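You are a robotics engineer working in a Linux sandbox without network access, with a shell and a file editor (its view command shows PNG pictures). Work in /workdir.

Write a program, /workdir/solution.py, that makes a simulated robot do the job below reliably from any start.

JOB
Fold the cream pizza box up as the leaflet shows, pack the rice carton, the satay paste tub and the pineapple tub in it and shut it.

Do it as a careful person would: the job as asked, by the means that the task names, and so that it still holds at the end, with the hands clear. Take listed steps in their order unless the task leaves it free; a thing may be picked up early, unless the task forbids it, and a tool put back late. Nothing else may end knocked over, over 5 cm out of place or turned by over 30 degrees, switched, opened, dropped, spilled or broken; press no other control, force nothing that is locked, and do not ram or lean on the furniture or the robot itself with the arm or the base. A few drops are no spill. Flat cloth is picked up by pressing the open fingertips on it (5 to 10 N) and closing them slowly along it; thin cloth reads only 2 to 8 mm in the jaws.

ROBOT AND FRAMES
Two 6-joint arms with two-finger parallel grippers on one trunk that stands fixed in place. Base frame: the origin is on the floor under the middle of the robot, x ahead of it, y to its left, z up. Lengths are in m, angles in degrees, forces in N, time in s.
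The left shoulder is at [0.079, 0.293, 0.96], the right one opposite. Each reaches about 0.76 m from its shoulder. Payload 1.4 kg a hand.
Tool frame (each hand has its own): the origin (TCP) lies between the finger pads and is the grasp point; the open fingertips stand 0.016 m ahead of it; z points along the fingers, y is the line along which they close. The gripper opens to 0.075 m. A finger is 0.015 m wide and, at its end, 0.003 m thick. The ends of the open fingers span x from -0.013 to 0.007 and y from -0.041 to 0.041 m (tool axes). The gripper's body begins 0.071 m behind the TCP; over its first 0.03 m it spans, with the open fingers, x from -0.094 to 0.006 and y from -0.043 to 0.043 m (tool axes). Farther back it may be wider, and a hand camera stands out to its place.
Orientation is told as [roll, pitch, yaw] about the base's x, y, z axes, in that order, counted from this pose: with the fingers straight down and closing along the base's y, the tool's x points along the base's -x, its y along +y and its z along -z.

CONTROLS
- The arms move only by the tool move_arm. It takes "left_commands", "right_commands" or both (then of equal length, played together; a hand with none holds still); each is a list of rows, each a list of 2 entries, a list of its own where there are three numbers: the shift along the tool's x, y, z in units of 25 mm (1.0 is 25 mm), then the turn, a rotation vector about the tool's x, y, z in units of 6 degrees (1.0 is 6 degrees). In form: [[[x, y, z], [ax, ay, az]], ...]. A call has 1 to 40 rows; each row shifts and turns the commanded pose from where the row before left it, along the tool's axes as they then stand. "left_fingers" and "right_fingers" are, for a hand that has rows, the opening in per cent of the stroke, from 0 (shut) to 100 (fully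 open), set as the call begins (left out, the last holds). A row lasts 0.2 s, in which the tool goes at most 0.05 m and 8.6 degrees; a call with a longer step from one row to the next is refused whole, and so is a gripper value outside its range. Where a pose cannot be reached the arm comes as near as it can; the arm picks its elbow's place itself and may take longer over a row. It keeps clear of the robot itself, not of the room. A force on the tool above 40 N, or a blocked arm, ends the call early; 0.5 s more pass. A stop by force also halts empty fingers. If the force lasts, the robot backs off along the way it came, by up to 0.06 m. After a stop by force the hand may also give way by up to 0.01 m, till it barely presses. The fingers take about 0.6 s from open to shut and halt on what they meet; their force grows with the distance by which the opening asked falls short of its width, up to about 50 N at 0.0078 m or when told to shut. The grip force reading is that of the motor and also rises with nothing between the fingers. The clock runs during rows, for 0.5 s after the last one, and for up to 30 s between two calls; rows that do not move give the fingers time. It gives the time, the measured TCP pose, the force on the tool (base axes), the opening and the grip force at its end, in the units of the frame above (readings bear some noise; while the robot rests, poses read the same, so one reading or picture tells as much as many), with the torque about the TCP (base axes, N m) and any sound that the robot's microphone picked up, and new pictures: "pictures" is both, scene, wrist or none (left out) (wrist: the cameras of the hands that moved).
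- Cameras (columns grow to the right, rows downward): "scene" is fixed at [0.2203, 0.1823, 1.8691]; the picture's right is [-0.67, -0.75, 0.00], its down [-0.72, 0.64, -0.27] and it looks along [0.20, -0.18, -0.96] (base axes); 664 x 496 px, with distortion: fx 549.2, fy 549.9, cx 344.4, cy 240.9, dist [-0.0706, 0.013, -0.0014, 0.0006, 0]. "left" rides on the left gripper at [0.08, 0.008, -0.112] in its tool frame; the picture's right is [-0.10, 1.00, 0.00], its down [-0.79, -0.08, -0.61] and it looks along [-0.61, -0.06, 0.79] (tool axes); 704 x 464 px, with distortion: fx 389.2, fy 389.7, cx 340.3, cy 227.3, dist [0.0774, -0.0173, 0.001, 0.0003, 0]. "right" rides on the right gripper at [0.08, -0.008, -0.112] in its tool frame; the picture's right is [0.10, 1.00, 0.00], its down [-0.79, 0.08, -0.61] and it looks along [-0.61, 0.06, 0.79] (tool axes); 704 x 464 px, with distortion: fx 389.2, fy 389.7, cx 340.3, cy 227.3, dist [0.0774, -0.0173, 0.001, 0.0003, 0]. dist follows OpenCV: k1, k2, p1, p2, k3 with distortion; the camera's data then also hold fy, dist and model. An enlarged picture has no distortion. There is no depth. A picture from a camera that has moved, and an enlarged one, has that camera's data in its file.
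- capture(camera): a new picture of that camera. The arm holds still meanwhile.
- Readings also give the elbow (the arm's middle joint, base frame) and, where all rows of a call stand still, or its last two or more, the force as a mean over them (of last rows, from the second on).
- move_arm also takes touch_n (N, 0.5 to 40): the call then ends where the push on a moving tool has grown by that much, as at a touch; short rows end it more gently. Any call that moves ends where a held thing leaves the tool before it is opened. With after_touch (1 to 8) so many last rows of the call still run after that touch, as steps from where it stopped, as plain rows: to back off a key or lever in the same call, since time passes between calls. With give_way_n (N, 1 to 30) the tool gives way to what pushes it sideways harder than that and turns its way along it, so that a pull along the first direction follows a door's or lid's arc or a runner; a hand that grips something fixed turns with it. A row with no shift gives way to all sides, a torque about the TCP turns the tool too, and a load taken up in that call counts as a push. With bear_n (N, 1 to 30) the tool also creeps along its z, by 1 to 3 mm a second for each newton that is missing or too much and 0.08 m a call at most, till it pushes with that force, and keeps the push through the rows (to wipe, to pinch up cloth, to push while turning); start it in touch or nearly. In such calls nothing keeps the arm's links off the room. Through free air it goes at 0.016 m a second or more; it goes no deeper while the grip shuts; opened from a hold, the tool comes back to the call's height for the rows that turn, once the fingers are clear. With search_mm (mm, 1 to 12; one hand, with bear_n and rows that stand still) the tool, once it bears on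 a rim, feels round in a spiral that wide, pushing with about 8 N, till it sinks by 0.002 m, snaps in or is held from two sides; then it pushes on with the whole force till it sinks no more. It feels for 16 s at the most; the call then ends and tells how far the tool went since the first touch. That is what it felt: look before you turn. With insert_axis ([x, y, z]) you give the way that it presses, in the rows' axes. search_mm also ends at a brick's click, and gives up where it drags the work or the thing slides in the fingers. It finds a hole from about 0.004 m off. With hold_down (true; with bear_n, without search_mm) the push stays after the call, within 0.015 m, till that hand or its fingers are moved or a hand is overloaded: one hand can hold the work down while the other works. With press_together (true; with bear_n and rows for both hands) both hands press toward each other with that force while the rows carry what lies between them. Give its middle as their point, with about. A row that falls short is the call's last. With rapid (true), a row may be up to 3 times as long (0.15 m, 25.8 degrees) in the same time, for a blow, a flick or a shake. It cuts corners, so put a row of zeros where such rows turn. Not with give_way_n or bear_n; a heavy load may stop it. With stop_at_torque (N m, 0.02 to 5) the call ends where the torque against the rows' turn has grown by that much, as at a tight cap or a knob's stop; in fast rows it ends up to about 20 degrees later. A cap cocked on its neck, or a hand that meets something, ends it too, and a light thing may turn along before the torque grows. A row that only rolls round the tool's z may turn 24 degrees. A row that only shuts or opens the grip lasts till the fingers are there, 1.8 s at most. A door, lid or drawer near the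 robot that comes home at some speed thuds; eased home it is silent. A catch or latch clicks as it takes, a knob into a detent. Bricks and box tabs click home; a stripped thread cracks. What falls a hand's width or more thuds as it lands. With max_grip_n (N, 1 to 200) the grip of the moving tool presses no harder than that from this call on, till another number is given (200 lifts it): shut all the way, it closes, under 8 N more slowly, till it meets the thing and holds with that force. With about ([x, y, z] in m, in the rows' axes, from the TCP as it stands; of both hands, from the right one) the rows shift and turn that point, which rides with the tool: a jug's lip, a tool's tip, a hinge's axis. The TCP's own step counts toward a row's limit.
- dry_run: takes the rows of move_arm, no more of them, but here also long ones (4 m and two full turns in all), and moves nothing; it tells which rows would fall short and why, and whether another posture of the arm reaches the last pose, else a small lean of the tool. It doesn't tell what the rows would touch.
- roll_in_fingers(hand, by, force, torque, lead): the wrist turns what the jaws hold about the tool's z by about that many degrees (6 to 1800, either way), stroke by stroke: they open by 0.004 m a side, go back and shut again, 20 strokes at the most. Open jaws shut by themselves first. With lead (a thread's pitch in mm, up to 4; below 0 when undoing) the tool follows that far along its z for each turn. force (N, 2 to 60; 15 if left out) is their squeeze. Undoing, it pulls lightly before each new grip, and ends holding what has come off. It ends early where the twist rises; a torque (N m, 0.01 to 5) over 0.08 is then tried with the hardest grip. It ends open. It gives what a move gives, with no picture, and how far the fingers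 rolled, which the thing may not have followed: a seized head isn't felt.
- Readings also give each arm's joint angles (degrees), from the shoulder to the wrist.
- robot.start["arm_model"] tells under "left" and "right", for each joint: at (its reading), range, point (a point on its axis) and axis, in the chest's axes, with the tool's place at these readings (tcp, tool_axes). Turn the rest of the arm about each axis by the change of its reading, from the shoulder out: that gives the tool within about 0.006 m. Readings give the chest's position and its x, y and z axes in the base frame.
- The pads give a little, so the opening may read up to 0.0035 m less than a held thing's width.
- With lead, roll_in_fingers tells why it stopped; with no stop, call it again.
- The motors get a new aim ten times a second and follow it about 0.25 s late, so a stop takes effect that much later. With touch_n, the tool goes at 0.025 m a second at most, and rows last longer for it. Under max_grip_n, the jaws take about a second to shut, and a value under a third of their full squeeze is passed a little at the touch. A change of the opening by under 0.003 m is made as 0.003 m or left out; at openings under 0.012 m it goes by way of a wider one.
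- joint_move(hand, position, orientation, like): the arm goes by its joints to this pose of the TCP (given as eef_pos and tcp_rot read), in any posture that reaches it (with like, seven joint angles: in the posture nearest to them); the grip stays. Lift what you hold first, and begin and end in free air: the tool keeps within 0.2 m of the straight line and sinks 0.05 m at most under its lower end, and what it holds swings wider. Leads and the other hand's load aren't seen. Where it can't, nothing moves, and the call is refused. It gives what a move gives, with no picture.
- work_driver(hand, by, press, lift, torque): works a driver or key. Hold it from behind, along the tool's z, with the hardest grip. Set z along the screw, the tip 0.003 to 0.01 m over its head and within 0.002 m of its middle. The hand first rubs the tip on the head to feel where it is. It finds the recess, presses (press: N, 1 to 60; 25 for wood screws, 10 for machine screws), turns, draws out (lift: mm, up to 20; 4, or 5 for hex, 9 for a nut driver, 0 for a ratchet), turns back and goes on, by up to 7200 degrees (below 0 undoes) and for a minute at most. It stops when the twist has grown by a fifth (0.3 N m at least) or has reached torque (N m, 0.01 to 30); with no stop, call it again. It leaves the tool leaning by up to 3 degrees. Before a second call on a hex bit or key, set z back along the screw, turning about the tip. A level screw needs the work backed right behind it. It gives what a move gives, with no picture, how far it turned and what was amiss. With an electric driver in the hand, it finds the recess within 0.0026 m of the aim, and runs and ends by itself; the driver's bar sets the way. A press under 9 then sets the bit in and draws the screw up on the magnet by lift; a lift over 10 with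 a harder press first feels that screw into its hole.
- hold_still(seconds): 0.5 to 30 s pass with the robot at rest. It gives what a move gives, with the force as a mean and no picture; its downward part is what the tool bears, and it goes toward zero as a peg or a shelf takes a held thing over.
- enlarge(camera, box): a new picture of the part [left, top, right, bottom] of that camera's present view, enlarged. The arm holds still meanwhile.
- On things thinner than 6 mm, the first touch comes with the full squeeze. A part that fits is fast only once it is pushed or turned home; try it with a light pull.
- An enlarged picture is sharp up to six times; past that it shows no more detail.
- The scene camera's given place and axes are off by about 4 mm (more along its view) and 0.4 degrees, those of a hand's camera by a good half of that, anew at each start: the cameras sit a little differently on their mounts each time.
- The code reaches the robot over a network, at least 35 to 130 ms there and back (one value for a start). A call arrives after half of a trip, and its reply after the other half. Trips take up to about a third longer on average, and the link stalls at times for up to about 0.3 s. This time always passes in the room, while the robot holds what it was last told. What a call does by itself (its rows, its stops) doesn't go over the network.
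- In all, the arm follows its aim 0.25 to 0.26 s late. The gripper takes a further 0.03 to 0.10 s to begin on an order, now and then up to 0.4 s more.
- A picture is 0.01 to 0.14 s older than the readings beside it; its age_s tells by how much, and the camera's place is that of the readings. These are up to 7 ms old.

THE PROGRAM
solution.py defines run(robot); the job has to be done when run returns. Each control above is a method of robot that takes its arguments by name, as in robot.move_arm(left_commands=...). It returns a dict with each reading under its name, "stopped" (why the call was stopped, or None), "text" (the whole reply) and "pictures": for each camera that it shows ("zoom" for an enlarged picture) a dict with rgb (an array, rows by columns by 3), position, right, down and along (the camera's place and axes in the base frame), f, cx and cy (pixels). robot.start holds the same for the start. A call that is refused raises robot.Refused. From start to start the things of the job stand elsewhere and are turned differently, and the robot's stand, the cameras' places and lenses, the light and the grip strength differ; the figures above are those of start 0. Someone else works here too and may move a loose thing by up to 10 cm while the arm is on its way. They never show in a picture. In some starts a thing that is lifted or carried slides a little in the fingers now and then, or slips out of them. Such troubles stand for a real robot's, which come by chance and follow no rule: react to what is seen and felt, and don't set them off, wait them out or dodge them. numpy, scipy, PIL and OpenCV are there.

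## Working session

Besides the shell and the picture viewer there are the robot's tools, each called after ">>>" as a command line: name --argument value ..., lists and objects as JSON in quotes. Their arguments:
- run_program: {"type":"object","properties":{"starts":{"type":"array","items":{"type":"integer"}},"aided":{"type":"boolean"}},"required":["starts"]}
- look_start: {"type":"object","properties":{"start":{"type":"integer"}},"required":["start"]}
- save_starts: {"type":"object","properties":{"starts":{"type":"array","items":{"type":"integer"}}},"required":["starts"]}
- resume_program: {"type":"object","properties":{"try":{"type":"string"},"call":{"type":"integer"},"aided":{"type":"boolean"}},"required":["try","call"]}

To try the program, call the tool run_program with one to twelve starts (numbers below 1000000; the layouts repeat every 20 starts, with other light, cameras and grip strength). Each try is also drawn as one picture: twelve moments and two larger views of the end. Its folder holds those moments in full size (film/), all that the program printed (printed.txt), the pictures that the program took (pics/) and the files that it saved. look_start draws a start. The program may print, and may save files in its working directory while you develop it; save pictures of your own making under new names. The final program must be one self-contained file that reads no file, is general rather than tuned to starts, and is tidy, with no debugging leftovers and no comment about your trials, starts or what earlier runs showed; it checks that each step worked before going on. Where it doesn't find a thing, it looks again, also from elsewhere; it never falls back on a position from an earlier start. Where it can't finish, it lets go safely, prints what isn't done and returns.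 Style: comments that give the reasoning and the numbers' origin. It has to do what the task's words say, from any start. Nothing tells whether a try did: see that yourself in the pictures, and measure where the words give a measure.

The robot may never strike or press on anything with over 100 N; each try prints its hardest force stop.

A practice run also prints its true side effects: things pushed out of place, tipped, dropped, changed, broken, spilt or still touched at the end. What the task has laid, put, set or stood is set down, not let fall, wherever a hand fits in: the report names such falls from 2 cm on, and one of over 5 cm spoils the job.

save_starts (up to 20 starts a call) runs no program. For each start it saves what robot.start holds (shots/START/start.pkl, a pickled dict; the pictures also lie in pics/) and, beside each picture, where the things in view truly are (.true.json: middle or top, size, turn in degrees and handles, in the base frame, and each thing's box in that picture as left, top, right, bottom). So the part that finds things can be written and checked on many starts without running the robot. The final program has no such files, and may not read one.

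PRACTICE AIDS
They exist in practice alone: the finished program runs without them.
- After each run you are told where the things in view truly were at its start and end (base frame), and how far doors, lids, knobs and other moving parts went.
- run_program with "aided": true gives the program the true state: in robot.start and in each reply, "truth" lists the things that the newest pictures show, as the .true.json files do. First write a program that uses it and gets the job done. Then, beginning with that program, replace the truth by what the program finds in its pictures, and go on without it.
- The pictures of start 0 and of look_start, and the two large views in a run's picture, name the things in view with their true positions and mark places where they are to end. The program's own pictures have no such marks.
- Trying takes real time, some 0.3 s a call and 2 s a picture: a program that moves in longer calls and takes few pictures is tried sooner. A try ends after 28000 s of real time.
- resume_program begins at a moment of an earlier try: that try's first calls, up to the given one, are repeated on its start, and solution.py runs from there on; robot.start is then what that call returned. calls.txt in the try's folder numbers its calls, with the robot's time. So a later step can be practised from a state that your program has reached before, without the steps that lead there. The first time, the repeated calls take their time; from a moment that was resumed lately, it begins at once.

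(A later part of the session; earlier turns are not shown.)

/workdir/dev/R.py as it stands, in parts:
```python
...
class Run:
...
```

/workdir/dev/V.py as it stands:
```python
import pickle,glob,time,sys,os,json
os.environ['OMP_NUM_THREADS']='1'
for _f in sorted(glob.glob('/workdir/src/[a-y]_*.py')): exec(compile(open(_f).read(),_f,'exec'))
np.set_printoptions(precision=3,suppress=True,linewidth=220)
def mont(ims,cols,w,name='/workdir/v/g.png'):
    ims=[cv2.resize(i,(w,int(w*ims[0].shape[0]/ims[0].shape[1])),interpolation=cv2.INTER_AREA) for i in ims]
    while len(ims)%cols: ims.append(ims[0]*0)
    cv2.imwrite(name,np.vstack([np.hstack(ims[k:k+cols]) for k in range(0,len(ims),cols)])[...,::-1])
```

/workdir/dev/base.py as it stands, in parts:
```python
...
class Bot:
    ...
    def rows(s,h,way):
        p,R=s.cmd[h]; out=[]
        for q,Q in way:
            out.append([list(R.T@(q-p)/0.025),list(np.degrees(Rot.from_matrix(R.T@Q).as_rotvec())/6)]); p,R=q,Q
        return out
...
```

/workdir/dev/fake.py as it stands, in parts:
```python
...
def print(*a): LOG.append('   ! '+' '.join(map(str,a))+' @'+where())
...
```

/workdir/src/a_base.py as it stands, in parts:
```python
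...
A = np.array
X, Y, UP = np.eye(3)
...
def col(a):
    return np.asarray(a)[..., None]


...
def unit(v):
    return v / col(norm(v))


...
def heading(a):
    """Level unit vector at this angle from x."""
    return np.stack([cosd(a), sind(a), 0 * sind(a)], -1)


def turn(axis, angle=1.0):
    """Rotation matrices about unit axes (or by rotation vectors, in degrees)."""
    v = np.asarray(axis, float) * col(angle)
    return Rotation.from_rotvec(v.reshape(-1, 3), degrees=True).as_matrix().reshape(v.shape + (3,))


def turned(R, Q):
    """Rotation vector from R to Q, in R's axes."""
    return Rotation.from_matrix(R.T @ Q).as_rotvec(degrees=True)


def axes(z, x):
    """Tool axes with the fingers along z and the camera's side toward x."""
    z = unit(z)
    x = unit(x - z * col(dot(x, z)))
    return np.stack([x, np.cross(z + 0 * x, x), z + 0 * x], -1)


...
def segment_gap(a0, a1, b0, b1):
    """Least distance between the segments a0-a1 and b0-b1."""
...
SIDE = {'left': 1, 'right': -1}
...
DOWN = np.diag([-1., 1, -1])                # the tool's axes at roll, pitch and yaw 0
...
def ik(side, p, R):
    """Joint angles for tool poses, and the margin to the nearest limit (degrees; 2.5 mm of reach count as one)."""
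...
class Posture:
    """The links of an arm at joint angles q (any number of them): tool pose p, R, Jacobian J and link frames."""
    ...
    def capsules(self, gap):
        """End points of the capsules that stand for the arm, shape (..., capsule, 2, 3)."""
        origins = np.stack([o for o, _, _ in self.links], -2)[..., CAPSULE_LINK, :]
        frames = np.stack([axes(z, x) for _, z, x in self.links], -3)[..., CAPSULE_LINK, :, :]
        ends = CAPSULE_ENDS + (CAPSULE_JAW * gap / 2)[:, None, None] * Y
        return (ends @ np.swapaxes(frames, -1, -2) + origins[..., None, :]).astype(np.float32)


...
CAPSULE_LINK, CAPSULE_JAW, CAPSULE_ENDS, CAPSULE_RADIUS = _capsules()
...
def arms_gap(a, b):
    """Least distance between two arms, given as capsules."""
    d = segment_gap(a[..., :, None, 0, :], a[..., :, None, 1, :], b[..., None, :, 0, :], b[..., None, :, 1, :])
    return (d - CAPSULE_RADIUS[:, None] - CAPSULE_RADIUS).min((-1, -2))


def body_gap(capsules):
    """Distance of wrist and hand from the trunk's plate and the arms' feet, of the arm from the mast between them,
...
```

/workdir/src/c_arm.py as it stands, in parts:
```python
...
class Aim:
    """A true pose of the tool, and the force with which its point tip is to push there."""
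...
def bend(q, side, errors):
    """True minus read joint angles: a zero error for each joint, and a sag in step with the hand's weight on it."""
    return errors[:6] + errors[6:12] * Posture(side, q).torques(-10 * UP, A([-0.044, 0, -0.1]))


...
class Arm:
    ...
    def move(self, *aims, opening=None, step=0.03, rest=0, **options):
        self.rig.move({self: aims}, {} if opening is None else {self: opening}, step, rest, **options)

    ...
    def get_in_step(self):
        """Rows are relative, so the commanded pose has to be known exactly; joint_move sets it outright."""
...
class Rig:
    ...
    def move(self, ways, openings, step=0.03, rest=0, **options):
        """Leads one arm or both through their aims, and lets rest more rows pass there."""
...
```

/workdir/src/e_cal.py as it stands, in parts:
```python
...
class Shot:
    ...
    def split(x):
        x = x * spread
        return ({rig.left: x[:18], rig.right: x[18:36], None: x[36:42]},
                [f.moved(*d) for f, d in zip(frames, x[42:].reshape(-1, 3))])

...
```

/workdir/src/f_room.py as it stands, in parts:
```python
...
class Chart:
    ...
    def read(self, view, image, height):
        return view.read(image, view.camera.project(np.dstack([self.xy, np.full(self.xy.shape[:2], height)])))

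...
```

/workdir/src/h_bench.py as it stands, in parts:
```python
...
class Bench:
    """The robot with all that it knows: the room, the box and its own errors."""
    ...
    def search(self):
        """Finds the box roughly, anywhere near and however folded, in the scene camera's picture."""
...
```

```bash
cd /workdir && cat src/k_place.py src/l_lid.py
```

```text
# ------------------------------------------------------------------------------------------------- moving the box

def over_table(box):
    """How far (m) the box's middle has to lie inside the table's edge: by its base, and by most of its near side as
    long as that has yet to be creased."""
    return 0.094 if box['side-'] > 8 else 0.11


def between(start, goal, step=0.012):
    count = int(max(norm(goal.place[:2] - start.place[:2]) / step, abs(goal.place - start.place)[2:].max() / 3)) + 2
    return [Frame(*place) for place in np.linspace(start.place, goal.place, count)]


def fits(bench, box, spare=0.012):
    return bench.room.inside(box.frame.origin) > over_table(box) + spare and bench.room.box_gap(box) > spare


def sweeps_clear(bench, box, goal):
    least = min(0.008, bench.room.box_gap(box) - 0.002)
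    return all(bench.room.box_gap(box.put(frame)) > least for frame in between(box.frame, goal, 0.02))


def places(bench, box, yaws, tilts=(0,), near=0.3, spare=0.012, strain=None):
    """Frames where the box fits, with their cost, cheapest first: both arms do best midway between their shoulders,
    0.32 m ahead of them. near weighs the distance from where the box is; the first of the yaws is preferred.
    strain gives a further cost for many frames at once."""
    spots = A(grid(np.arange(0.32, 0.5, 0.01), np.arange(-0.02, 0.3, 0.0125), yaws, tilts))
    spots = spots[:, bench.room.inside(Frame(*spots).origin) > over_table(box) + spare]
    samples = box.frame.local(thinned(box.cloud(), 0.05))
    x, y, yaw, _ = spots = spots[:, bench.room.gap(Frame(*col(spots)).at(samples)).min(1) > spare]
    cost = 100 * (np.hypot(x - 0.385, 0.6 * (y - 0.05)) + near * norm(np.c_[x, y] - box.frame.place[:2]))
    cost += 0.1 * abs(yaw - yaws[0]) + (strain(Frame(*spots)) if strain and len(x) else 0)
    for i in np.argsort(cost)[:np.isfinite(cost).sum()]:
        if fits(bench, box.put(Frame(*spots[:, i])), spare):
            yield Frame(*spots[:, i]), cost[i]


def best_place(bench, box, plan, candidates, most, enough):
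    """Of up to most places, unlike each other, the one where plan comes cheapest. Stops when enough of them do."""
    tried, good = [], []
    for frame, cost in candidates:
        if all(abs((frame.place - other.place) / [0.025, 0.03, 6, 5]).max() > 1 for other in tried):
            tried.append(frame)
            try:
                good.append((plan(bench, box.put(frame))[0].cost + 0.5 * cost, len(tried), frame))
            except NoWay:
                pass
            if len(tried) == most or len(good) == enough:
                break
    if not good:
        raise NoWay('there is no place on the table where the arms can do it')
    return min(good)[2]


FLAT_YAWS = (-4, -11, 3)    # with the lid toward the left arm and the front toward the right one


def planned(bench, plan, *args):
    """The plan for a step on the blank, which is first slid to a better place if the arms cannot do it here."""
    if fits(bench, bench.box, 0.003):
        try:
            return plan(bench, bench.box, *args)
        except NoWay:
            pass
    bring(bench, best_place(bench, bench.box, lambda *at: plan(*at, *args), places(bench, bench.box, FLAT_YAWS), 20, 3))
    return plan(bench, bench.box, *args)


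def drags(arm, bench, frames, spots):
    """Ways to drag the blank with a fingertip. Card slides on the table at half the friction that a pad has on it."""
    R, lean, place = upright_hands(frames[0], (0, 20, 40), range(0, 360, 45), range(0, 360, 45), range(len(spots)))
    points = A([frame.at(np.c_[spots, [CARD] * len(spots)]) for frame in frames]).swapaxes(0, 1)[place]
    keep = hand_gap(points[:, 0] - R @ TIP, R, 0.0, bench.box.raised()) > 0.01
    travel = np.gradient(points, axis=1)
    forces = 3.7 * travel / col(norm(travel) + 2e-4) - 7 * UP
    on_table = bench.room.inside(points).min(1) > 0.015
    keep, cost = keep & on_table, 0.03 * lean + 0.5 * place
    return Ways(arm, bench.room, R[keep], TIP, points[keep], forces[keep], cost[keep], leave=(-1, 0.03 * UP))


def plan_slide(bench, goal):
    """One finger only shifts the blank; to turn it takes one on the lid and one at the front."""
    frames = between(bench.box.frame, goal)
    if goal.place[2] == bench.box.frame.place[2]:
        return [cheapest(*(drags(arm, bench, frames, [(0, 0), (-45, 45), (-45, -45)]) for arm in bench.arms))]
    front = [(0, -110), (-45, -110)] if bench.box['front'] < 3 else []
    return pair([(drags(bench.left, bench, frames, [(0, 215), (0, 160), (-45, 160)]),
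                  drags(bench.right, bench, frames, front + [(0, -30), (-35, -30)]))], together=True)


def slide(bench, goal):
    """Slides the blank to the goal, or to a stopover from where that can be done."""
    box, here = bench.box, bench.box.frame.place
    goal = Frame(*goal.place[:2], here[2]) if abs(goal.place[2] - here[2]) < 3.5 else goal
    offsets = np.stack(grid(*[np.arange(-0.06, 0.16, 0.02)] * 2), -1)
    stopovers = [Frame(*goal.place[:2] + d, yaw) for d in offsets[np.argsort(norm(offsets))]
                 for yaw in {here[2], goal.place[2]} if norm(goal.place[:2] + d - here[:2]) > 0.025 or yaw != here[2]]
    for leg in [goal] + stopovers:
        if bench.room.inside(leg.origin) > 0.05 and bench.room.box_gap(box.put(leg)) > 0.008 and \
                sweeps_clear(bench, box, leg) and sweeps_clear(bench, box.put(leg), goal):
            try:
                ways = plan_slide(bench, leg)
                break
            except NoWay:
                continue
    else:
        raise NoWay('the blank cannot be slid to where the arms can work on it')
    for way in ways:
        bench.approach(way)
        way.arm.busy = True
    bench.confirm(ways[0].arm)
    for way in ways:
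        way.arm.move(way.aims[0].off(0.008 * UP))
        way.arm.settle(1)
    bench.rig.move({w.arm: [w.aims[0].off(), w.aims[0].off(force=-7 * UP)] for w in ways}, {}, 0.004)
    bench.rig.move({w.arm: w.aims for w in ways}, {}, 0.049)
    for way in ways:
        way.arm.lead(way.aims[-1:])
        way.arm.busy = False
    bench.box = box.put(leg)
    bench.rig.move({w.arm: [w.aims[-1].off(force=-4 * UP), w.aims[-1].off(), w.exit] for w in ways}, {}, 0.012)
    bench.look()


def bring(bench, goal):
    for attempt in range(5):
        off = abs(bench.box.frame.place - goal.place)
        if norm(off[:2]) < 0.008 + 0.004 * attempt and off[2] < 3.5 + attempt and fits(bench, bench.box, 0.004):
            return
        slide(bench, goal)


# ------------------------------------------------------------------------------------------------ folding the lid
# The right hand holds the finished tray by its double front wall, and turns it to where the left can work.

GRIPS = ((25, 0), (30, -45), (15, 0), (38, -45), (15, -45))     # lean, and place along the wall (mm)
LID_YAWS = (0, 9, -9, 18)


def grip_pose(frame, grip):
    lean, x = grip
    return frame.at(x, -83, 20), axes(frame.ex * sind(lean) - frame.ez * cosd(lean), -frame.ex)


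def holding(bench, frames, grip):
    """The right hand's way while it holds the front wall of the tray in these frames."""
    points, R = grip_pose(Frame(*A([frame.place for frame in frames]).T), grip)
    return Ways(bench.right, bench.room, R[None], TIP, points, -7 * UP, 0.0, 0.038, 0.05 * UP, (-1, 0.05 * UP))


def beside_grip(bench, box, grip, ways):
    return pair([(ways, holding(bench, [box.frame], grip))])[0]


def carry_frames(bench, box, goal, grip):
    """The frames on a clear way to the goal: straight, or by a corner at which only the turn is left or done."""
    here, there = box.frame.place, goal.place
    for corner in (here, [*there[:2], *here[2:]], [*here[:2], *there[2:]], [there[0], *here[1:]],
                   [there[0], here[1], *there[2:]]):
        corner = Frame(*corner)
        frames = between(box.frame, corner, 0.015)[:-1] + between(corner, goal, 0.015)
        if sweeps_clear(bench, box, corner) and sweeps_clear(bench, box.put(corner), goal) and \
                len(holding(bench, frames, grip).cost):
            return frames
    raise NoWay('the tray cannot be taken there')


def leeway(arm, points, R):
    """How far the arm is from its joints' limits (degrees) and, less 5, from the robot's body (mm)."""
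    q, margin = ik(arm.side, points - R @ TIP, R)
    free = margin > 0
    margin[free] = np.minimum(margin[free], 1000 * body_gap(Posture(arm.side, arm.as_read(q[free])).capsules(0.02)) + 5)
    return margin


def station(bench, box, grip, plan, yaws, tilts, left_leeway):
    """The best place for a step to which the tray can be taken with this grip; it may be where it is."""
    def reached(_, there):
        found = plan(bench, there, grip)
        carry_frames(bench, box, there.frame, grip)
        return found

    def strain(frames):
        margin = leeway(bench.right, *grip_pose(frames, grip))
        if left_leeway:
            margin = np.minimum(margin, left_leeway(box.put(frames)))
        return np.where(margin > 6, 0.6 * np.maximum(22 - margin, 0), np.inf)

    cheapest(holding(bench, [box.frame], grip))
    here = [(box.frame, 0)] if box.frame.place[3] in tilts and fits(bench, box, 0.003) else []
    return best_place(bench, box, reached, chain(here, places(bench, box, yaws, tilts, 0.1, strain=strain)), 25, 4)


def held_plan(bench, plan, yaws=LID_YAWS, tilts=(0,), left_leeway=None):
    """The plan for a step on the held tray, which is first gripped anew and taken elsewhere if need be."""
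    if bench.grip and norm(bench.box.frame.local(bench.held_at.at(0, -83, 0)) - [0, -83, 0]) > 20:
        let_go(bench)
    for grip in dict.fromkeys([bench.grip or GRIPS[0], *GRIPS]):
        start = bench.held_at if grip == bench.grip else Frame(*bench.box.frame.place[:3])
        with suppress(NoWay):
            goal = station(bench, bench.box.put(start), grip, plan, yaws, tilts, left_leeway)
            break
    else:
        raise NoWay('there is no place for the tray where the arms can do it')
    if grip != bench.grip:
        let_go(bench)
        take_tray(bench, grip)
    if goal is not start:
        carry(bench, goal)
    return plan(bench, bench.box, grip)


def take_tray(bench, grip):
    way = cheapest(holding(bench, [bench.box.frame], grip))
    arm, aim = way.arm, way.aims[0]
    bench.approach(way)
    bench.confirm(arm)
    arm.move(aim.off(0.032 * UP))
    arm.settle()
    arm.move(aim.off(), step=0.01)
    if not 0.006 < arm.grip(0.0, max_grip_n=30) < 0.016:        # the double wall is 10 mm thick
        raise Setback('the front wall is not between the fingers')
    arm.move(aim, step=0.01)
    arm.busy, bench.grip, bench.held_at = True, grip, bench.box.frame


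def carry(bench, goal):
    frames = carry_frames(bench, bench.box.put(bench.held_at), goal, bench.grip)
    way = cheapest(holding(bench, frames, bench.grip))
    swept = cKDTree(np.vstack([bench.box.put(frame).raised() for frame in frames[::2]]))
    if (swept.query(beads(bench.left.bodies()[0]))[0] - BEAD_RADIUS).min() < ROOMY:
        bench.rest(bench.left)
    bench.make_room(way)
    way.arm.move(*[aim.off(0.001 * UP) for aim in way.aims])
    way.arm.settle()
    way.arm.move(way.aims[-1])
    bench.box, bench.held_at = bench.box.put(goal), goal
    bench.look()


def let_go(bench):
    if bench.grip:
        if bench.held_at.place[3]:
            carry(bench, Frame(*bench.held_at.place[:3]))
        way = cheapest(holding(bench, [bench.held_at], bench.grip))
        way.arm.move(way.aims[0].off())
        way.arm.grip(0.03, max_grip_n=200)
        way.arm.move(way.exit, step=0.015)
        way.arm.busy, bench.grip = False, None
        bench.look()


def lid_rise(box):
    """The angle by which the flap's edge stands up about the back wall's crease."""
    _, y, z = box.frame.local(box.at('flap', (0, 331, 1.5)))
    return np.degrees(np.arctan2(z - 1.5, y - 86.5))


def plan_lid(bench, box, grip):
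    """A pad takes the flap's edge from below, and leads the lid past upright."""
    frame, start = box.frame, lid_rise(box)
    angles = np.r_[start, start + 2, steps(start + 5, 106, 7)]
    lifted = box.bent({'back': np.minimum(angles, 90), 'lid': np.maximum(angles - 90, 0), 'flap': 0.0})
    _, along, normal = np.moveaxis(lifted.placed('flap')[0], -1, 0)
    pads = Pads(-frame.ey, 0.035, (16,), (0, 15, 30))
    R, over = turn(frame.ex, -0.28 * (angles - start)) @ pads.R[:, None], col(np.clip((angles - 70) / 20, 0, 1))
    points = lifted.at('flap', (0, 331, 1)) + 0.014 * (R[..., 2] * (1 - over) - along * over)
    forces = normal * col(np.minimum(1.4, 0.12 * (angles - start))) - along * col(np.interp(angles, (30, 75), (3.5, 0)))
    sprung = int(np.searchsorted(angles, 38))
    ways = Ways(bench.left, bench.room, R, pads.tip, points, forces, 0.1 * pads.lean, 0.035,
                0.03 * UP + AWAY * frame.ey, (sprung, 0.04 * UP + AWAY * frame.ey))
    return beside_grip(bench, box, grip, ways), sprung


def raise_lid(bench):
    way, sprung = held_plan(bench, plan_lid)
    out = bench.box.frame.ey
    catch_edge(bench, way, out, False)
    way.arm.move(*way.aims[1:], step=0.012)
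    ease_back(way, sprung, out)
    bench.look({'back': (0, 30, 50), 'lid': (-3, 11, 25)})


def smoothest(margins, swings):
    """For each row of margins, the lid's swing to use: far from the joints' limits, and changing slowly from nil."""
    costs = np.maximum(20 - margins, 0) ** 2 + 1e4 * (margins < 5) + 0.5 * abs(swings)
    total, came_from, columns = costs[0] + 1e6 * (swings != 0), [], np.arange(len(swings))
    for row in costs[1:]:
        options = A([total, np.r_[total[1:], 1e9] + 3, np.r_[1e9, total[:-1]] + 3])
        came_from.append(columns + A([0, 1, -1])[options.argmin(0)])
        total = row + options.min(0)
    path = [total.argmin()]
    for row in came_from[::-1]:
        path.append(row[path[-1]])
    return A(path[::-1])


# The lid is too soft to push a wing against, so the wing is pinched from its upper end and twisted about its crease.
# The left wrist has the range for that only with the tray turned and tipped so that the lid leans toward its shoulder.
# The hand has to lean outward for the inner finger to fit into the closing fold; where that takes too much room, the
# wing is first brought half way with a straighter hand.
WING_YAWS, WING_TILTS = (45, 35, 55, 25, 65, 15, 75), (0, 10, 20)
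FULL_TWIST, HALF_TWIST = (30, 168), (5, 112)        # the hand's lean, and how far the wing is bent
WING_GOOD = 80      # degrees from which a wing slides inside the side wall
WING_CLEAR = 0.04   # m by which the hand comes and goes along its fingers


def swung(box, swing):
    return box.bent({'back': box['back'] + 0.55 * swing, 'lid': box['lid'] + 0.45 * swing})


def twisting(box, s, angle, lean):
    """The fingertips' place and the tool's axes while they hold a wing at this angle."""
    across, along, normal = np.moveaxis(box.placed('lid')[0], -1, 0)
    wing = s * across * col(cosd(angle)) + normal * col(sind(angle))
    return box.at('lid', (s * 77, 264.5, 1.5)) + 0.029 * wing, axes(-along * cosd(lean) - wing * sind(lean), -wing)


def wing_leeway(bench, box, s, lean, end):
    """A quick estimate of the left arm's leeway in a twist, for many places of the box."""
    start, *angles = np.linspace(box['wing' + MARK[s]], end, 4)
    points, R = twisting(box, s, start, lean)
    margins = [leeway(bench.left, points - back * R[..., 2], R) for back in (0, WING_CLEAR)]
    margins += [np.max([leeway(bench.left, *twisting(swung(box, swing), s, angle, lean)) for swing in (-12, 0, 12)], 0)
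                for angle in angles]
    return np.min(margins, 0)


def plan_wing(bench, box, grip, s, lean, end):
    """The lid may be swung during the twist where that spares the wrist."""
    angles, swings = steps(box['wing' + MARK[s]], end, 8), np.arange(-24, 25, 6.)
    points, R = twisting(swung(box, swings), s, col(angles), lean)
    margins = leeway(bench.left, points, R)
    margins[:, [bench.room.box_gap(swung(box, swing)) < 0.008 for swing in swings]] = -20
    path = np.arange(len(angles)), smoothest(margins, swings)
    R, sprung = R[path], int(np.searchsorted(angles, 0.58 * (end - 14)))
    ways = Ways(bench.left, bench.room, R[None], TIP, points[path], NO_FORCE, 0.1 * abs(swings[path[1]]).mean(), 0.034,
                -WING_CLEAR * R[0, :, 2], (sprung, -WING_CLEAR * R[sprung, :, 2]))
    return beside_grip(bench, box, grip, ways), sprung


def fold_wing(bench, s):
    def plan(twist):
        return held_plan(bench, lambda *at: plan_wing(*at, s, *twist), WING_YAWS, WING_TILTS,
                         lambda boxes: wing_leeway(bench, boxes, s, *twist))

    try:
        way, sprung = plan(FULL_TWIST)
    except NoWay:
        if bench.box['wing' + MARK[s]] > 45:
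            raise
        way, sprung = plan(HALF_TWIST)
    pinch_card(bench, way)
    way.arm.move(*way.aims[1:], step=0.012, rest=5)
    way.arm.move(*way.aims[sprung:][::-1])
    way.arm.grip(0.026, rest=2)
    way.arm.move(way.exit, step=0.015)
    bench.look(lid_doubt(bench.box), {'wing' + MARK[s]: (-5, 75, 125)})


def lid_doubt(box, back=0.0):
    return {'back': (box['back'] - 16, box['back'] + back, box['back'] + 8),
            'lid': (box['lid'] - 6, box['lid'], box['lid'] + 6)}


def plan_flap(bench, box, grip):
    """The flap is pinched and turned over, with the lid laid back so that the wrist can follow it."""
    keys = A([[box['back'], box['lid'], box['flap']], [18, 6, max(50, box['flap'])], [14, 6, 132], [22, 10, 70]])
    states = np.vstack([keys[:1]] + [np.linspace(a, b, int(abs(b - a).max() / 8) + 2)[1:] for a, b in zip(keys, keys[1:])])
    driven = box.bent(dict(zip(('back', 'lid', 'flap'), states.T)))
    side, lean, x = grid((-1, 1), (-40, -25, -12, 0, 12, 25, 40), (-30, 0, 30))
    z = heading(lean - 90)
    R = driven.placed('flap')[0] @ axes(z, col(side) * np.cross(UP, z))[:, None]
    points = driven.at('flap', np.c_[x, 307 + 0 * x, 1.5 + 0 * x][:, None])
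    ways = Ways(bench.left, bench.room, R, TIP, points, NO_FORCE, 0.06 * abs(lean) + 0.02 * abs(x), 0.034,
                -0.06 * R[:, 0, :, 2], (-1, -0.06 * R[:, -1, :, 2]))
    return beside_grip(bench, box, grip, ways),


def fold_flap(bench):
    way, = held_plan(bench, plan_flap)
    pinch_card(bench, way)
    for first in range(1, len(way.aims), 3):
        way.arm.move(*way.aims[first:first + 3], step=0.012)
        way.arm.settle(1, 0.003)
    way.arm.grip(0.026, rest=2)
    way.arm.move(way.exit, step=0.015)
    bench.look(lid_doubt(bench.box, 21 - bench.box['back']), {'flap': (-10, 69, 110)})
```

```bash
cd /workdir && cat src/m_pack.py; cat dev/ed.py; grep -n 'ik(\|Posture(\|\.side\b' dev/hook.py dev/fake.py dev/V.py dev/lay.py dev/R.py | cut -c1-140
```

```text
# ------------------------------------------------------------------------------------------- packing and shutting

GRASP_HEIGHT = 0.013        # of the fingertips over what a thing stands on, m
GRASP_LEANS = (-10, 0, 10, 18, 25, 32, 40)      # with the camera's side lowered, the fingers' broad side clears the walls


def grasps(bench, arm, item, box, packed):
    """Ways to have a thing between the fingers, where it stands now or at its spot in the box; and for each candidate
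    a number that tells how the thing then sits in the hand."""
    frame, foot = item.spot_in(box) if packed else (item.frame, item.foot)
    lean, along, across, azimuth = grid(GRASP_LEANS, (0,) if item.round else (0, -0.02, 0.02),
                                        (0,) if packed else (0, -0.008, 0.008),
                                        range(0, 360, 15 if item.round and not packed else 180))
    side = heading(frame.place[2] + azimuth)
    points = frame.origin + UP * (foot - TABLE + GRASP_HEIGHT) + side * col(along) + np.cross(UP, side) * col(across)
    ways = Ways(arm, bench.room, axes(-UP * col(cosd(lean)) - side * col(sind(lean)), side), TIP, points[:, None],
                NO_FORCE, 0.06 * abs(lean - 25) + 40 * abs(along) + 250 * abs(across),
                item.size[1] + 0.008 if packed else STROKE, 0.07 * UP, (0, 0.07 * UP), box.raised(), clear=0.001, but=item)
    return ways, lean + along


def plan_pack(bench, box, item):
    """Taking and putting with the thing sitting alike in the hand, so that it stays upright. The left hand has the
    lid in its way, and is asked only if the right one can't."""
    for arm in (bench.right, bench.left) if item.frame else ():
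        (takes, taken), (puts, put) = (grasps(bench, arm, item, box, packed) for packed in (False, True))
        rolls = [ik(arm.side, ways.poses[0][:, 0], ways.poses[1][:, 0])[0][:, 5] for ways in (takes, puts)]
        cost = col(takes.cost) + puts.cost + 0.02 * abs(col(rolls[0]) - rolls[1])
        cost[col(taken[takes.numbers]) != put[puts.numbers]] = np.inf
        if cost.min(initial=np.inf) < np.inf:
            i, j = np.unravel_index(cost.argmin(), cost.shape)
            return takes[i], puts[j]
    raise NoWay(f'the {item.name} is out of reach')


def in_reach(bench, item, frame):
    """Whether the thing could be packed from there."""
    now, item.frame = item.frame, frame
    try:
        return bool(plan_pack(bench, bench.box, item))
    except NoWay:
        return False
    finally:
        item.frame = now


def fetch(bench, item):
    """Drags a thing that no grasp reaches to where one does, under the shut fingertips."""
    here, lift = item.frame, UP * (item.foot - TABLE)
    R, lean, _ = upright_hands(here, (0, 15, 30, 45), range(0, 360, 45), range(0, 360, 30))
    top, sides = here.origin + lift + UP * item.size[2], item.outline(here, item.foot, (1,))
    for shift in (far * heading(toward) for far in (0.035, 0.06, 0.09) for toward in range(0, 360, 45)):
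        if min(bench.room.gap(sides + shift, item).min(), bench.room.inside(top + shift) - 0.03) > 0.005 and \
                all(in_reach(bench, item, here.moved(*share * shift[:2])) for share in (1, 0.7)):
            with suppress(NoWay):
                way = cheapest(*(Ways(arm, bench.room, R, TIP, A([top, top + shift]), 2 * unit(shift) - 4 * UP,
                                      0.05 * lean, leave=(-1, 0.04 * UP), card=bench.box.raised(), but=item)
                                 for arm in bench.arms))
                break
    else:
        raise GiveUp(f'reaching the {item.name}')
    arm, (first, last) = way.arm, way.aims
    bench.approach(way)
    arm.move(first.off(0.008 * UP))
    arm.settle(1)
    arm.move(first.off(force=-4 * UP), step=0.004)
    arm.lead([last], most=7)
    arm.move(last.off(), way.exit, step=0.01)
    item.frame = here.moved(*shift[:2])


def hover_over(bench, item):
    """Brings a hand over a thing; its camera has the last word on where that is. Returns how to take and put it."""
    for _ in range(4):
        if not item.frame:
            bench.find(item)
        if not in_reach(bench, item, item.frame):
            fetch(bench, item)
        take, before = plan_pack(bench, bench.box, item)[0], item.frame
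        bench.approach(take)
        if not bench.spot(item, bench.take(take.arm), before, 0.05):
            item.frame = None
        elif norm(item.frame.origin - before.origin) < 0.015:
            take, put = plan_pack(bench, bench.box, item)
            arm = take.arm
            if norm(turned(arm.aim.R, take.hover.R)) > 12 or norm(arm.aim.p - take.hover.p) > 0.04:
                bench.approach(take)
            return take, put
    raise Setback(f'the {item.name} was not where it had been seen')


def carry_over(bench, item, put, load):
    """Takes a thing over its spot in the box, also if the box is moved meanwhile. Returns the way to put it."""
    for _ in range(3):
        bench.go(put.arm, put.hover, item.size[1], load)
        with suppress(Moved):
            bench.confirm(put.arm)
            return put
        puts, seats = grasps(bench, put.arm, item, bench.box, True)
        alike = np.flatnonzero(seats[puts.numbers] == seats[put.number])
        if not len(alike):
            break
        put = puts[alike[0]]
    raise NoWay(f'the {item.name} cannot be put in from here')


def pack(bench, item):
    if not can_finish(bench):
        park(bench)
    take, put = hover_over(bench, item)
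    arm, aim, place = take.arm, take.aims[0], (item.frame, item.foot)
    load = (item.outline(*place, (0, 2)) - aim.p) @ aim.R
    bench.make_room(put)
    arm.move(aim.off(0.033 * UP))
    arm.settle()
    arm.move(aim, step=0.01)
    arm.settle(1)
    if abs(arm.grip(0.0, max_grip_n=15) - item.size[1]) > 0.007:
        raise Setback(f'the {item.name} is not between the fingers')
    item.frame, bench.carrier = None, arm
    arm.move(take.exit, step=0.02)
    try:
        put, place = carry_over(bench, item, put, load), item.spot_in(bench.box)
    except NoWay as setback:        # so it goes back to where it stood
        print(setback)
        put = take
        bench.go(arm, take.hover, item.size[1], load)
    aim = put.aims[0]
    arm.move(aim.off(0.05 * UP))
    arm.settle()
    arm.move(aim.off(0.004 * UP), step=0.01)
    arm.settle(1)
    arm.move(aim.off(force=-2 * UP), step=0.004)
    arm.grip(float(arm.read('finger_gap')) + 0.008, aim.off(), 2, max_grip_n=200)
    (item.frame, item.foot), bench.carrier = place, None
    arm.move(put.exit, step=0.015)
    if not bench.spot(item, bench.take(arm), item.frame, 0.04):
        bench.find(item)


# While the flap is tucked in: the lid's inclination, the y (mm) of the fingertip and its push (N). The flap springs
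# out to 68 degrees and passes behind the front wall from 97 on. Pushed at its very edge that takes 3 N, about what the
# box bears without sliding; so the fingertip keeps just above the wall, and the edge slides down the fingers' flank.
TUCK = A([(162, -106, 0), (162, -86, 1), (162.5, -74, 2.5), (165, -73, 3), (168, -74, 3)], float)
OVER_WALL = 54
STOP = -91      # y (mm) of shut fingertips that touch the front wall from outside


def lowering(box):
    """Rows of the back wall's and the lid's angle, how far from the lid's hinge it is pushed (mm) and how hard (N).
    The back wall has to be upright before the wings come down, or they jam on the back ears. A fresh lid's crease is
    stiff enough for that; one that has been bent before is first pushed close to its hinge."""
    back, lid = box['back'], box['lid']
    if lid < 22:
        keys = [(back, lid, 151, 0.3), (max(back, 80), lid + 9, 105, 1.5), (90, lid + 20, 90, 2)]
    else:
        keys = [(back, lid, 14, 0.5), (90, min(lid + 4, 58), 14, 5)]
    keys = A(keys + [(90, TUCK[0, 0] - 90, 90, 2)], float)
    rows = [np.linspace(a, b, int(max(abs(b - a)[:2].sum() / 5, abs(b - a)[2] / 12)) + 1, endpoint=False)
            for a, b in zip(keys, keys[1:])]
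    return np.vstack(rows + [(90, inclination - 90, 90, 2) for inclination in [*TUCK[:, 0], 173, 181]])


def plan_shut(bench, box):
    """The left fingertips push the lid. The right ones stop the box from sliding, and then tuck the flap in."""
    frame, (back, lid, lever, force) = box.frame, lowering(box).T
    lowered = box.bent({'back': back, 'lid': lid})
    flank = (163 - lever) * np.tan(np.radians(np.maximum(0, 63 - back - lid)))      # meets a low lid's edge first
    points, inward = lowered.at('lid', np.c_[25 + 0 * lever, 131.5 + lever, -2 - flank]), lowered.along('lid', UP)
    left = Pads(-frame.ey, 0.0, (45,), (0, 15))
    R = turn(frame.ex, np.interp(back + lid, (110, 155), (0, 23))) @ left.R[:, None]    # end on, the pads do not slip
    pushes = Ways(bench.left, bench.room, R, TIP, points, inward * col(force), 0.2 * left.lean, 0.0,
                  -0.01 * inward[0] - 0.06 * left.R[:, :, 2], (-1, 0.04 * UP))
    points = frame.at([(-15, STOP, 28), (-15, -106, 36)] + [(-15, y, OVER_WALL) for y in TUCK[:, 1]])
    forces = frame.ey * col(np.r_[0, 0, TUCK[:, 2]])
    right = Pads(frame.ey, 0.0, (30,), (0, 15, 30))
    tucks = Ways(bench.right, bench.room, right.R, TIP, points, forces, 0.1 * right.lean, 0.0,
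                 0.04 * UP - 0.008 * frame.ey, (-1, 0.03 * (UP - frame.ey)))
    options = [(pushes.cost[i] + tucks.cost[j], i, j) for i, push in enumerate(pushes.bodies)
               for j, tuck in enumerate(tucks.bodies) if arms_gap(push, tuck[:, 1:2]).min() > 0.005 and
               arms_gap(push[:, -len(TUCK) - 3:-3], tuck[:, 3:-1]).min() > 0.005]
    if not options:
        raise NoWay('the two hands find no room to shut the lid')
    cost, i, j = min(options)
    push = pushes[i]
    push.cost = cost
    return push, tucks[j]


def plan_end(bench, box, _):
    """The plan for shutting, for a place where the box can also be packed."""
    push, _ = plan_shut(bench, box)
    for item in bench.room.items:
        try:
            push.cost += sum(way.cost for way in plan_pack(bench, box, item)) / 2
        except NoWay:
            push.cost += 8 + cheapest(grasps(bench, bench.right, item, box, True)[0]).cost
    return push,


def can_finish(bench):
    with suppress(NoWay):
        return bool(plan_end(bench, bench.box, None))
    return False


def park(bench):
    """Stands the tray where it can be packed and shut. What is in it goes along."""
    held_plan(bench, plan_end)
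    let_go(bench)
    for item in bench.room.items:
        if item.packed:
            item.frame = item.spot_in(bench.box)[0]


def shut(bench):
    if not can_finish(bench):
        park(bench)
    push, tuck = plan_shut(bench, bench.box)
    left, right, ey, first = bench.left, bench.right, bench.box.frame.ey, len(push.aims) - len(TUCK) - 2
    stop = tuck.aims[0]
    bench.approach(tuck)
    bench.confirm(right)
    right.move(stop.off(-0.006 * ey))
    right.settle()
    right.move(stop.off(force=0.5 * ey), step=0.005)
    with bench.staying(right):
        bench.approach(push)
    left.move(push.hover.back(-0.06))
    left.settle(1)
    for k in range(0, first, 4):
        aims = push.aims[k:min(k + 4, first)]
        bench.rig.move({left: aims, right: [stop.off(force=ey * max(0.5, -0.7 * aims[-1].force @ ey))]}, {}, 0.012)
        if left.catch_up(5) > 0.025:
            raise Setback('the lid jams')
    right.move(stop.off(force=1.5 * ey))
    slid = ey * np.clip((right.now().point - stop.point) @ ey, -0.012, 0.004)
    right.trim = np.zeros(6)
    right.move(tuck.aims[1].off(slid), step=0.015)
    for on_lid, on_flap in zip(push.aims[first:], tuck.aims[2:]):
        aims = {left: [on_lid.off(slid, on_lid.force - 0.4 * on_flap.force)], right: [on_flap.off(slid, on_flap.force)]}
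        for _ in range(3):
            bench.rig.move(aims, {}, 0.01)
            if max(left.catch_up(7), right.catch_up(4)) < 0.003:
                break
    if (on_flap.point + slid - right.now().point) @ ey > 0.007:     # pressed now, the flap would be bent outward
        raise Setback('the flap does not give way')
    # The flap's edge may now stand on the wall, if the box has slid, or the lid may rest on the fingers' flank. So the
    # fingertip first pushes harder and then draws back, while the lid is pressed more and more.
    on_lid, left.trim = push.aims[-2], np.zeros(6)
    for press, depth, force in ((5, 0, 4), (7, 0.004, 5.5), (11, 0, 3), (12, -0.005, 0)):
        bench.rig.move({left: [on_lid.off(slid, -press * UP - 0.4 * force * ey)],
                        right: [on_flap.off(slid + depth * ey, force * ey)]}, {}, 0.008, 1)
        if left.now().point[2] < on_lid.point[2] + 0.005:
            break
    else:
        raise Setback('the flap does not go in')
    right.trim = np.zeros(6)
    bench.rig.move({left: [on_lid.off(slid, -5 * UP)], right: [right.now().off(-0.012 * ey), tuck.exit]}, {}, 0.01)
    left.lead([push.aims[-1].off(slid, -4 * UP - ey)], 0.0015, most=9)
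    bench.rig.wait(3)
    left.move(push.aims[-1].off(slid), push.exit, step=0.008)
    bench.rig.wait(5)       # a lid that is not held springs open slowly
    bench.box = bench.box.bent({'flap': 90.0})
    bench.look({'back': (10, 89, 92), 'lid': (0, 90, 97)})
def sub(f,*pairs):
    import glob
    p=glob.glob(f'/workdir/src/{f}*.py')[0] if '/' not in f else f; s=open(p).read()
    for a,b in zip(pairs[::2],pairs[1::2]):
        assert s.count(a)>=1,('missing',a[:70]); s=s.replace(a,b)
    open(p,'w').write(s)
def span(f,a,b,new):
    import glob
    p=glob.glob(f'/workdir/src/{f}*.py')[0] if '/' not in f else f; s=open(p).read(); i=s.index(a); j=s.index(b,i+1) if b else len(s)
    open(p,'w').write(s[:i]+new+s[j:])
dev/fake.py:26:            q,m=ik(SIDE[h],A([p for p,R in P[h]]),A([R for p,R in P[h]])); C[h]=Posture(SIDE[h],q).capsules(s.r[h+'_finger_ga
dev/R.py:37:    def __init__(s,name): s.name=name; s.side=SIDE[name]
```

```bash
cd /workdir && cat > /tmp/m2.py <<'E'
exec(open('/workdir/dev/R.py').read())
np.set_printoptions(precision=0,suppress=True,linewidth=220)
def gaps(a,b):
    d=segment_gap(a[:,None,0],a[:,None,1],b[None,:,0],b[None,:,1])-CAPSULE_RADIUS[:,None]-CAPSULE_RADIUS; i,j=np.unravel_index(d.argmin(),d.shape); return round(d.min()*1000),int(i),int(j)
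out=[]
for d in sorted(glob.glob('/workdir/runs/09[0-4]_*')+glob.glob('/workdir/runs/089_*')):
    r=Run(d.split('/')[-1]); M=[m for m in r.recs if m['kind']=='move']; C=[c for c in r.recs if c['kind']=='cal']; prev=None
    if not C: continue
    for m in M:
        e=([c['errors'] for c in C if c['call']<m['call']] or [np.zeros((2,18))])[-1]
        for n,ee in zip(('left','right'),e):
            q=q0=m['arms'][n]['q']
            for _ in range(2): q=q0-bend(q,SIDE[n],ee)
            m['arms'][n]['read']=q
        if prev and len(m['poses'])==1:
            n,=m['poses']; o='left' if n=='right' else 'right'; mm=re.search(r'row (\d+)[^\n]*?meet the other',m['text']); rows=re.search(r'as far as the arm can: rows? ([^(]*)\(row (\d+): [^)]*meet the other',m['text'])
            if m['text'] and not rows: prev=m; continue
            q=ik(SIDE[n],A([p for p,R in m['poses'][n]]),A([R for p,R in m['poses'][n]]))[0]; own=Posture(SIDE[n],q).capsules(float(m['arms'][n]['gap']))
            oc=Posture(SIDE[o],A([ik(SIDE[o],*m['first'][o])[0],prev['arms'][o]['read']])).capsules(float(m['arms'][o]['gap']))
            G=arms_gap(own[:,None],oc)
            if rows:
                k=int(re.match(r'\d+',rows.group(1)).group())-1
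                print('BAD',r.name,m['call'],m['tag'][-32:],n[0],'rows',rows.group(1),'cmd',gaps(own[k],oc[0]),'read',gaps(own[k],oc[1]),'before',G[max(k-1,0)]*1000,re.findall(r'short by ([\d.]+)',m['text']))
            else:
                for c in (0,1):
                    k=G[:,c].argmin()
                    if G[k,c]<.03: out.append((c,*gaps(own[k],oc[c]),r.name,m['call'],m['tag'][-30:]))
        prev=m
for c in (0,1):
    print('cmd' if c==0 else 'read'); seen=set()
    for x in sorted(x for x in out if x[0]==c):
        key=(x[2],x[3]) 
        if key not in seen and len(seen)<16: seen.add(key); print('  ',x[1:])
E
python3 /tmp/m2.py
```

```text
BAD 089_start11 120 fold_tray/tip_blank/play r rows 15  cmd (21, 4, 1) read (16, 13, 8) before [21. 19.] ['0.006']
BAD 089_start13 559 d_tray/curl_front/lead/push/play r rows 1  cmd (1, 4, 2) read (1, 4, 2) before [1. 1.] ['0.011']
BAD 089_start13 560 fold_tray/back_off/play l rows 1  cmd (0, 2, 4) read (24, 2, 4) before [-0. 24.] ['0.01']
BAD 089_start13 561 fold_tray/back_off/play l rows 1  cmd (5, 11, 20) read (21, 2, 4) before [ 5. 21.] ['0.01']
BAD 094_start14 91 fold_tray/tip_blank/play r rows 15  cmd (12, 4, 1) read (20, 4, 1) before [13. 22.] ['0.007']
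BAD 094_start4 143 fold_tray/tip_blank/play r rows 20  cmd (14, 4, 1) read (22, 4, 1) before [15. 24.] ['0.007']
BAD 094_start7 150 fold_tray/tip_blank/play r rows 16  cmd (13, 15, 1) read (28, 4, 1) before [16. 30.] ['0.008']
BAD 094_start7 151 fold_tray/back_off/play l rows 1  cmd (13, 1, 9) read (11, 1, 4) before [13. 11.] ['0.01']
BAD 094_start7 152 fold_tray/back_off/play l rows 1  cmd (24, 1, 15) read (26, 1, 4) before [24. 26.] ['0.01']
BAD 094_start7 1009 lan/carry/make_room/rest/go/play l rows 6  cmd (48, 4, 1) read (50, 4, 1) before [47. 53.] ['0.014']
BAD 094_start7 1011 lan/carry/make_room/rest/go/play l rows 1  cmd (50, 4, 1) read (51, 4, 1) before [50. 51.] ['0.021']
cmd
   (-12, 8, 15, '089_start11', 122, 'fold_tray/back_off/play')
   (-3, 15, 8, '089_start11', 123, 'fold_tray/back_off/play')
   (1, 9, 11, '089_start13', 562, 'fold_tray/back_off/play')
   (3, 11, 13, '094_start1', 338, 'fold_tray/back_off/play')
   (4, 4, 2, '089_start13', 557, 'tray/curl_front/lead/push/play')
   (5, 14, 1, '094_start4', 120, '_tray/tip_blank/ease_back/play')
   (6, 10, 8, '094_start0', 723, 'tray/lock_front/lead/push/play')
   (6, 11, 15, '094_start1', 339, 'fold_tray/back_off/play')
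   (6, 15, 1, '094_start0', 117, '_tray/tip_blank/ease_back/play')
   (7, 7, 20, '094_start0', 728, 'tray/lock_front/held_down/play')
   (7, 13, 4, '094_start0', 233, 'tray/raise_side/lead/push/play')
   (7, 14, 4, '094_start0', 236, 'tray/raise_side/lead/push/play')
   (9, 20, 8, '094_start7', 829, 'tray/curl_front/lead/push/play')
   (10, 14, 8, '089_start11', 124, 'd_tray/back_off/grip/push/play')
   (10, 20, 9, '094_start4', 571, 'tray/lock_front/lead/push/play')
   (11, 16, 2, '094_start14', 144, 'fold_tray/tip_blank/play')
read
   (-8, 9, 8, '089_start11', 229, 'tray/raise_side/lead/push/play')
   (-7, 14, 8, '089_start11', 223, 'tray/raise_side/lead/push/play')
   (-6, 15, 8, '089_start11', 123, 'fold_tray/back_off/play')
   (-5, 11, 8, '089_start11', 228, 'tray/raise_side/lead/push/play')
   (-4, 14, 4, '094_start14', 144, 'fold_tray/tip_blank/play')
   (-3, 13, 14, '089_start13', 259, 'tray/raise_side/lead/push/play')
   (-3, 14, 7, '089_start11', 224, 'tray/raise_side/lead/push/play')
   (-3, 14, 11, '089_start13', 250, 'tray/raise_side/lead/push/play')
   (-3, 14, 14, '089_start13', 263, 'fold_tray/raise_side/play')
   (-3, 15, 11, '089_start13', 251, 'tray/raise_side/lead/push/play')
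   (-2, 13, 16, '089_start13', 262, 'fold_tray/raise_side/play')
   (0, 4, 2, '089_start13', 558, 'tray/curl_front/lead/push/play')
   (0, 20, 11, '089_start13', 456, 'tray/curl_front/lead/push/play')
   (2, 13, 11, '089_start13', 247, 'tray/raise_side/lead/push/play')
   (2, 17, 8, '094_start7', 830, 'tray/curl_front/lead/push/play')
   (2, 20, 8, '094_start4', 248, 'tray/raise_side/lead/push/play')
```

```bash
cd /workdir && cat > /tmp/m3.py <<'E'
exec(open('/workdir/dev/R.py').read())
np.set_printoptions(precision=0,suppress=True,linewidth=220)
for d in sorted(glob.glob('/workdir/runs/09[0-4]_*')+glob.glob('/workdir/runs/089_*')):
    r=Run(d.split('/')[-1]); M=[m for m in r.recs if m['kind']=='move']
    for k,m in enumerate(M):
        if 'out of reach' in m['text']:
            print(r.name,m['call'],m['tag'][-22:],[len(v) for v in m['poses'].values()],[l.replace(' hand out of reach, approached as far as the arm can','').replace('(1 is at the shoulder)','')[:210] for l in m['text'].splitlines() if 'reach' in l or 'command' in l])
E
python3 /tmp/m3.py | cut -c1-290
```

```text
089_start11 120 ld_tray/tip_blank/play [27] ['right: row 15 (row 15: the arm would meet the other arm; short by 0.006 m and 0.0 degrees)']
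089_start11 176 f/glance/visit/go/play [10] ['right: row 5 (row 5: joint 4 at its end ; short by 0.011 m and 2.0 degrees)']
089_start11 429 old_tray/fold_ear/play [2] ["left: row 2 (row 2: the arm would meet the robot's body; short by 0.011 m and 0.0 degrees)"]
089_start11 451 old_tray/fold_ear/play [2] ["left: row 2 (row 2: the arm would meet the robot's body; short by 0.009 m and 0.0 degrees)"]
089_start11 473 old_tray/fold_ear/play [2] ["left: row 2 (row 2: the arm would meet the robot's body; short by 0.011 m and 0.0 degrees)"]
089_start11 496 old_tray/fold_ear/play [2] ["left: row 2 (row 2: the arm would meet the robot's body; short by 0.011 m and 0.0 degrees)"]
089_start13 559 l_front/lead/push/play [1] ['right: row 1 (row 1: the arm would meet the other arm; short by 0.011 m and 0.0 degrees)']
089_start13 560 old_tray/back_off/play [3] ['left: row 1 (row 1: the arm would meet the other arm; short by 0.01 m and 1.0 degrees)']
089_start13 561 old_tray/back_off/play [6] ['left: row 1 (row 1: the arm would meet the other arm; short by 0.01 m and 0.0 degrees)']
089_start18 183 old_tray/back_off/play [6] ['left: row 6 (row 6: joint 4 at its end ; short by 0.005 m and 0.0 degrees)']
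089_start6 36 ate/tour/visit/go/play [33] ["right: row 31 (row 31: the arm would meet the robot's body; short by 0.011 m and 7.0 degrees)"]
089_start6 38 ate/tour/visit/go/play [3] ["right: row 1 (row 1: the arm would meet the robot's body; short by 0.012 m and 7.0 degrees)"]
093_start13 850 _card/approach/go/play [29] ['left: row 3 (row 3: the arm would meet the other arm; short by 0.027 m and 6.0 degrees)']
094_start14 91 ld_tray/tip_blank/play [27] ['right: row 15 (row 15: the arm would meet the other arm; short by 0.007 m and 0.0 degrees)']
094_start4 143 ld_tray/tip_blank/play [28] ['right: row 20 (row 20: the arm would meet the other arm; short by 0.007 m and 0.0 degrees)']
094_start7 150 ld_tray/tip_blank/play [26] ['right: row 16 (row 16: the arm would meet the other arm; short by 0.008 m and 1.0 degrees)']
094_start7 151 old_tray/back_off/play [9] ['left: row 1 (row 1: the arm would meet the other arm; short by 0.01 m and 1.0 degrees)']
094_start7 152 old_tray/back_off/play [6] ['left: row 1 (row 1: the arm would meet the other arm; short by 0.01 m and 0.0 degrees)']
094_start7 1009 make_room/rest/go/play [29] ['left: row 6 (row 6: the arm would meet the other arm; short by 0.014 m and 5.0 degrees)']
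094_start7 1011 make_room/rest/go/play [27] ['left: row 1 (row 1: the arm would meet the other arm; short by 0.021 m and 6.0 degrees)']
094_start7 1012 fold_lid/back_off/play [40] ['left: row 12 (row 12: joint 6 at its end ; short by 0.007 m and 3.0 degrees)']
094_start7 1013 ack_off/grip/push/play [4] ['left: row 1 (row 1: joint 6 at its end ; short by 0.004 m and 2.0 degrees)']
```

```bash
cd /workdir && sed -n '89,93p' runs/094_start14/calls.txt | cut -c1-200; sed -n '1007,1012p' runs/094_start7/calls.txt | cut -c1-200; python3 - <<'E'
exec(open('/workdir/dev/R.py').read())
np.set_printoptions(precision=3,suppress=True,linewidth=220)
r=Run('094_start14'); m=[m for m in r.recs if m['kind']=='move' and m['call']==91][0]
print(m['text'][-420:]); print(A([p for p,R in m['poses']['right']])[[13,14,15,-1]])
r=Run('094_start7'); M={m['call']:m for m in r.recs if m['kind']=='move'}; m=M[1009]
print([l for l in m['text'].splitlines() if 'joint angles' in l or 'eef' in l]); print(A([p for p,R in m['poses']['left']])[[3,4,5,6,-1]]); print(ik(1,*m['poses']['left'][5]),ik(-1,*m['first']['right']))
E
```

```text
89 182.0 s move_arm
90 185.2 s move_arm
91 188.9 s move_arm
92 191.1 s move_arm
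93 192.9 s move_arm
1007 1487.7 s capture
1008 1487.8 s enlarge
1009 1492.8 s move_arm
1010 1493.5 s joint_move
1011 1494.5 s move_arm
1012 1497.4 s move_arm
t_joint angles: [57.7, 28.4, 0.0, 96.4, 31.9, 99.2, -30.2]
right_elbow: [0.1377, -0.1771, 1.1921]
right hand out of reach, approached as far as the arm can: row 15 (row 15: the arm would meet the other arm; short by 0.007 m and 0.0 degrees)
right joints allow a turn about the tool's z of: [0.0, -90.0]
chest position: [-0.0003, 0.0001, 0.96]
chest axes: [[1.0, 0.0, 0.0003], [0.0, 1.0, 0.0001], [-0.0003, -0.0001, 1.0]]
[[0.342 0.045 0.878]
 [0.345 0.044 0.884]
 [0.348 0.044 0.89 ]
 [0.377 0.041 0.926]]
['left_eef_pos: [0.3666, 0.1046, 0.9865]', 'left_joint angles: [58.4, 25.1, 0.0, 97.4, 67.0, 145.3, -60.8]', 'right_eef_pos: [0.518, 0.0245, 0.7818]', 'right_joint angles: [28.8, 61.1, 0.0, 62.0, 28.8, 69.3, 6.3]']
[[0.351 0.089 0.973]
 [0.364 0.101 0.985]
 [0.376 0.115 0.996]
 [0.386 0.129 1.008]
 [0.207 0.478 0.993]]
(array([ 56.034,  23.613,  96.517,  66.218, 145.241, -58.9  ]), np.float64(21.78162280487966)) (array([28.968, 63.152, 63.069, 30.387, 70.542,  6.217]), np.float64(18.812602190705817))
```

```bash
cd /workdir && cat > /tmp/x1.py <<'E'

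def run(robot):
    bench=Bench(robot); rng=np.random.default_rng(5); out=[]
    for arm,y in ((bench.left,.3),(bench.right,-.3)):
        arm.move(Aim(A([.36,y,.93]),DOWN),opening=0.04); arm.get_in_step()
    def sample(side,n=400):
        p=np.c_[rng.uniform(.27,.55,n),rng.uniform(-.1,.3,n),.72+.33*rng.random(n)**2]
        R=turn(heading(rng.uniform(0,360,n)),rng.uniform(0,55,n))@axes(-UP,heading(rng.uniform(0,360,n)))
        q,m=ik(side,p,R); C=Posture(side,q).capsules(.04); k=(m>10)&(body_gap(C)>.02); return p[k],R[k],C[k]
    t0=time.time()
    while len(out)<900 and time.time()-t0<480:
        L,Rr=sample(1),sample(-1); n=min(len(L[0]),len(Rr[0])); g=arms_gap(L[2][:n],Rr[2][:n])
        for i in np.flatnonzero((g>.055)&(g<.1)):
            a,b=L[2][i],Rr[2][i]; d=segment_gap(a[:,None,0],a[:,None,1],b[None,:,0],b[None,:,1])-CAPSULE_RADIUS[:,None]-CAPSULE_RADIUS
            u,v=np.unravel_index(d.argmin(),d.shape)
            if min(u,v)>5 and rng.random()<.8: continue
            mover=rng.integers(2); side=(1,-1)[mover]; p,R=(L,Rr)[mover][0][i],(L,Rr)[mover][1][i]; other=(b,a)[mover]
            dirs=unit(rng.normal(size=(12,3))); P=p+dirs[:,None]*col(np.arange(1,28)*.006); q,m=ik(side,P,R+0*col(P)); C=Posture(side,q).capsules(.04)
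            G=arms_gap(C[:,::3],other); ok=(m.min(1)>4)&(body_gap(C).min(1)>.01)&(G.min(1)<-.015)
            if not ok.any(): continue
            j=np.flatnonzero(ok)[0]; rows={}
            for k,arm in enumerate(bench.arms):
                pk,Rk=(L,Rr)[k][0][i],(L,Rr)[k][1][i]; p0,R0=arm.command
                rows[arm.name+'_commands']=[[((pk-p0)@R0/.025).tolist(),(turned(R0,Rk)/6).tolist()]]+[[(dirs[j]@Rk*.006/.025*(k==mover)).tolist(),[0,0,0]]]*27
            try: text=robot.dry_run(**rows)['text']
            except robot.Refused as e: text='refused '+str(e)
            out.append(dict(ql=ik(1,L[0][i],L[1][i])[0],qr=ik(-1,Rr[0][i],Rr[1][i])[0],mover=mover,path=q[j],text=text))
    pickle.dump(out,open('meet.pkl','wb'))
E
dev/mk extra=/tmp/x1.py
```

```text
2985 lines
```

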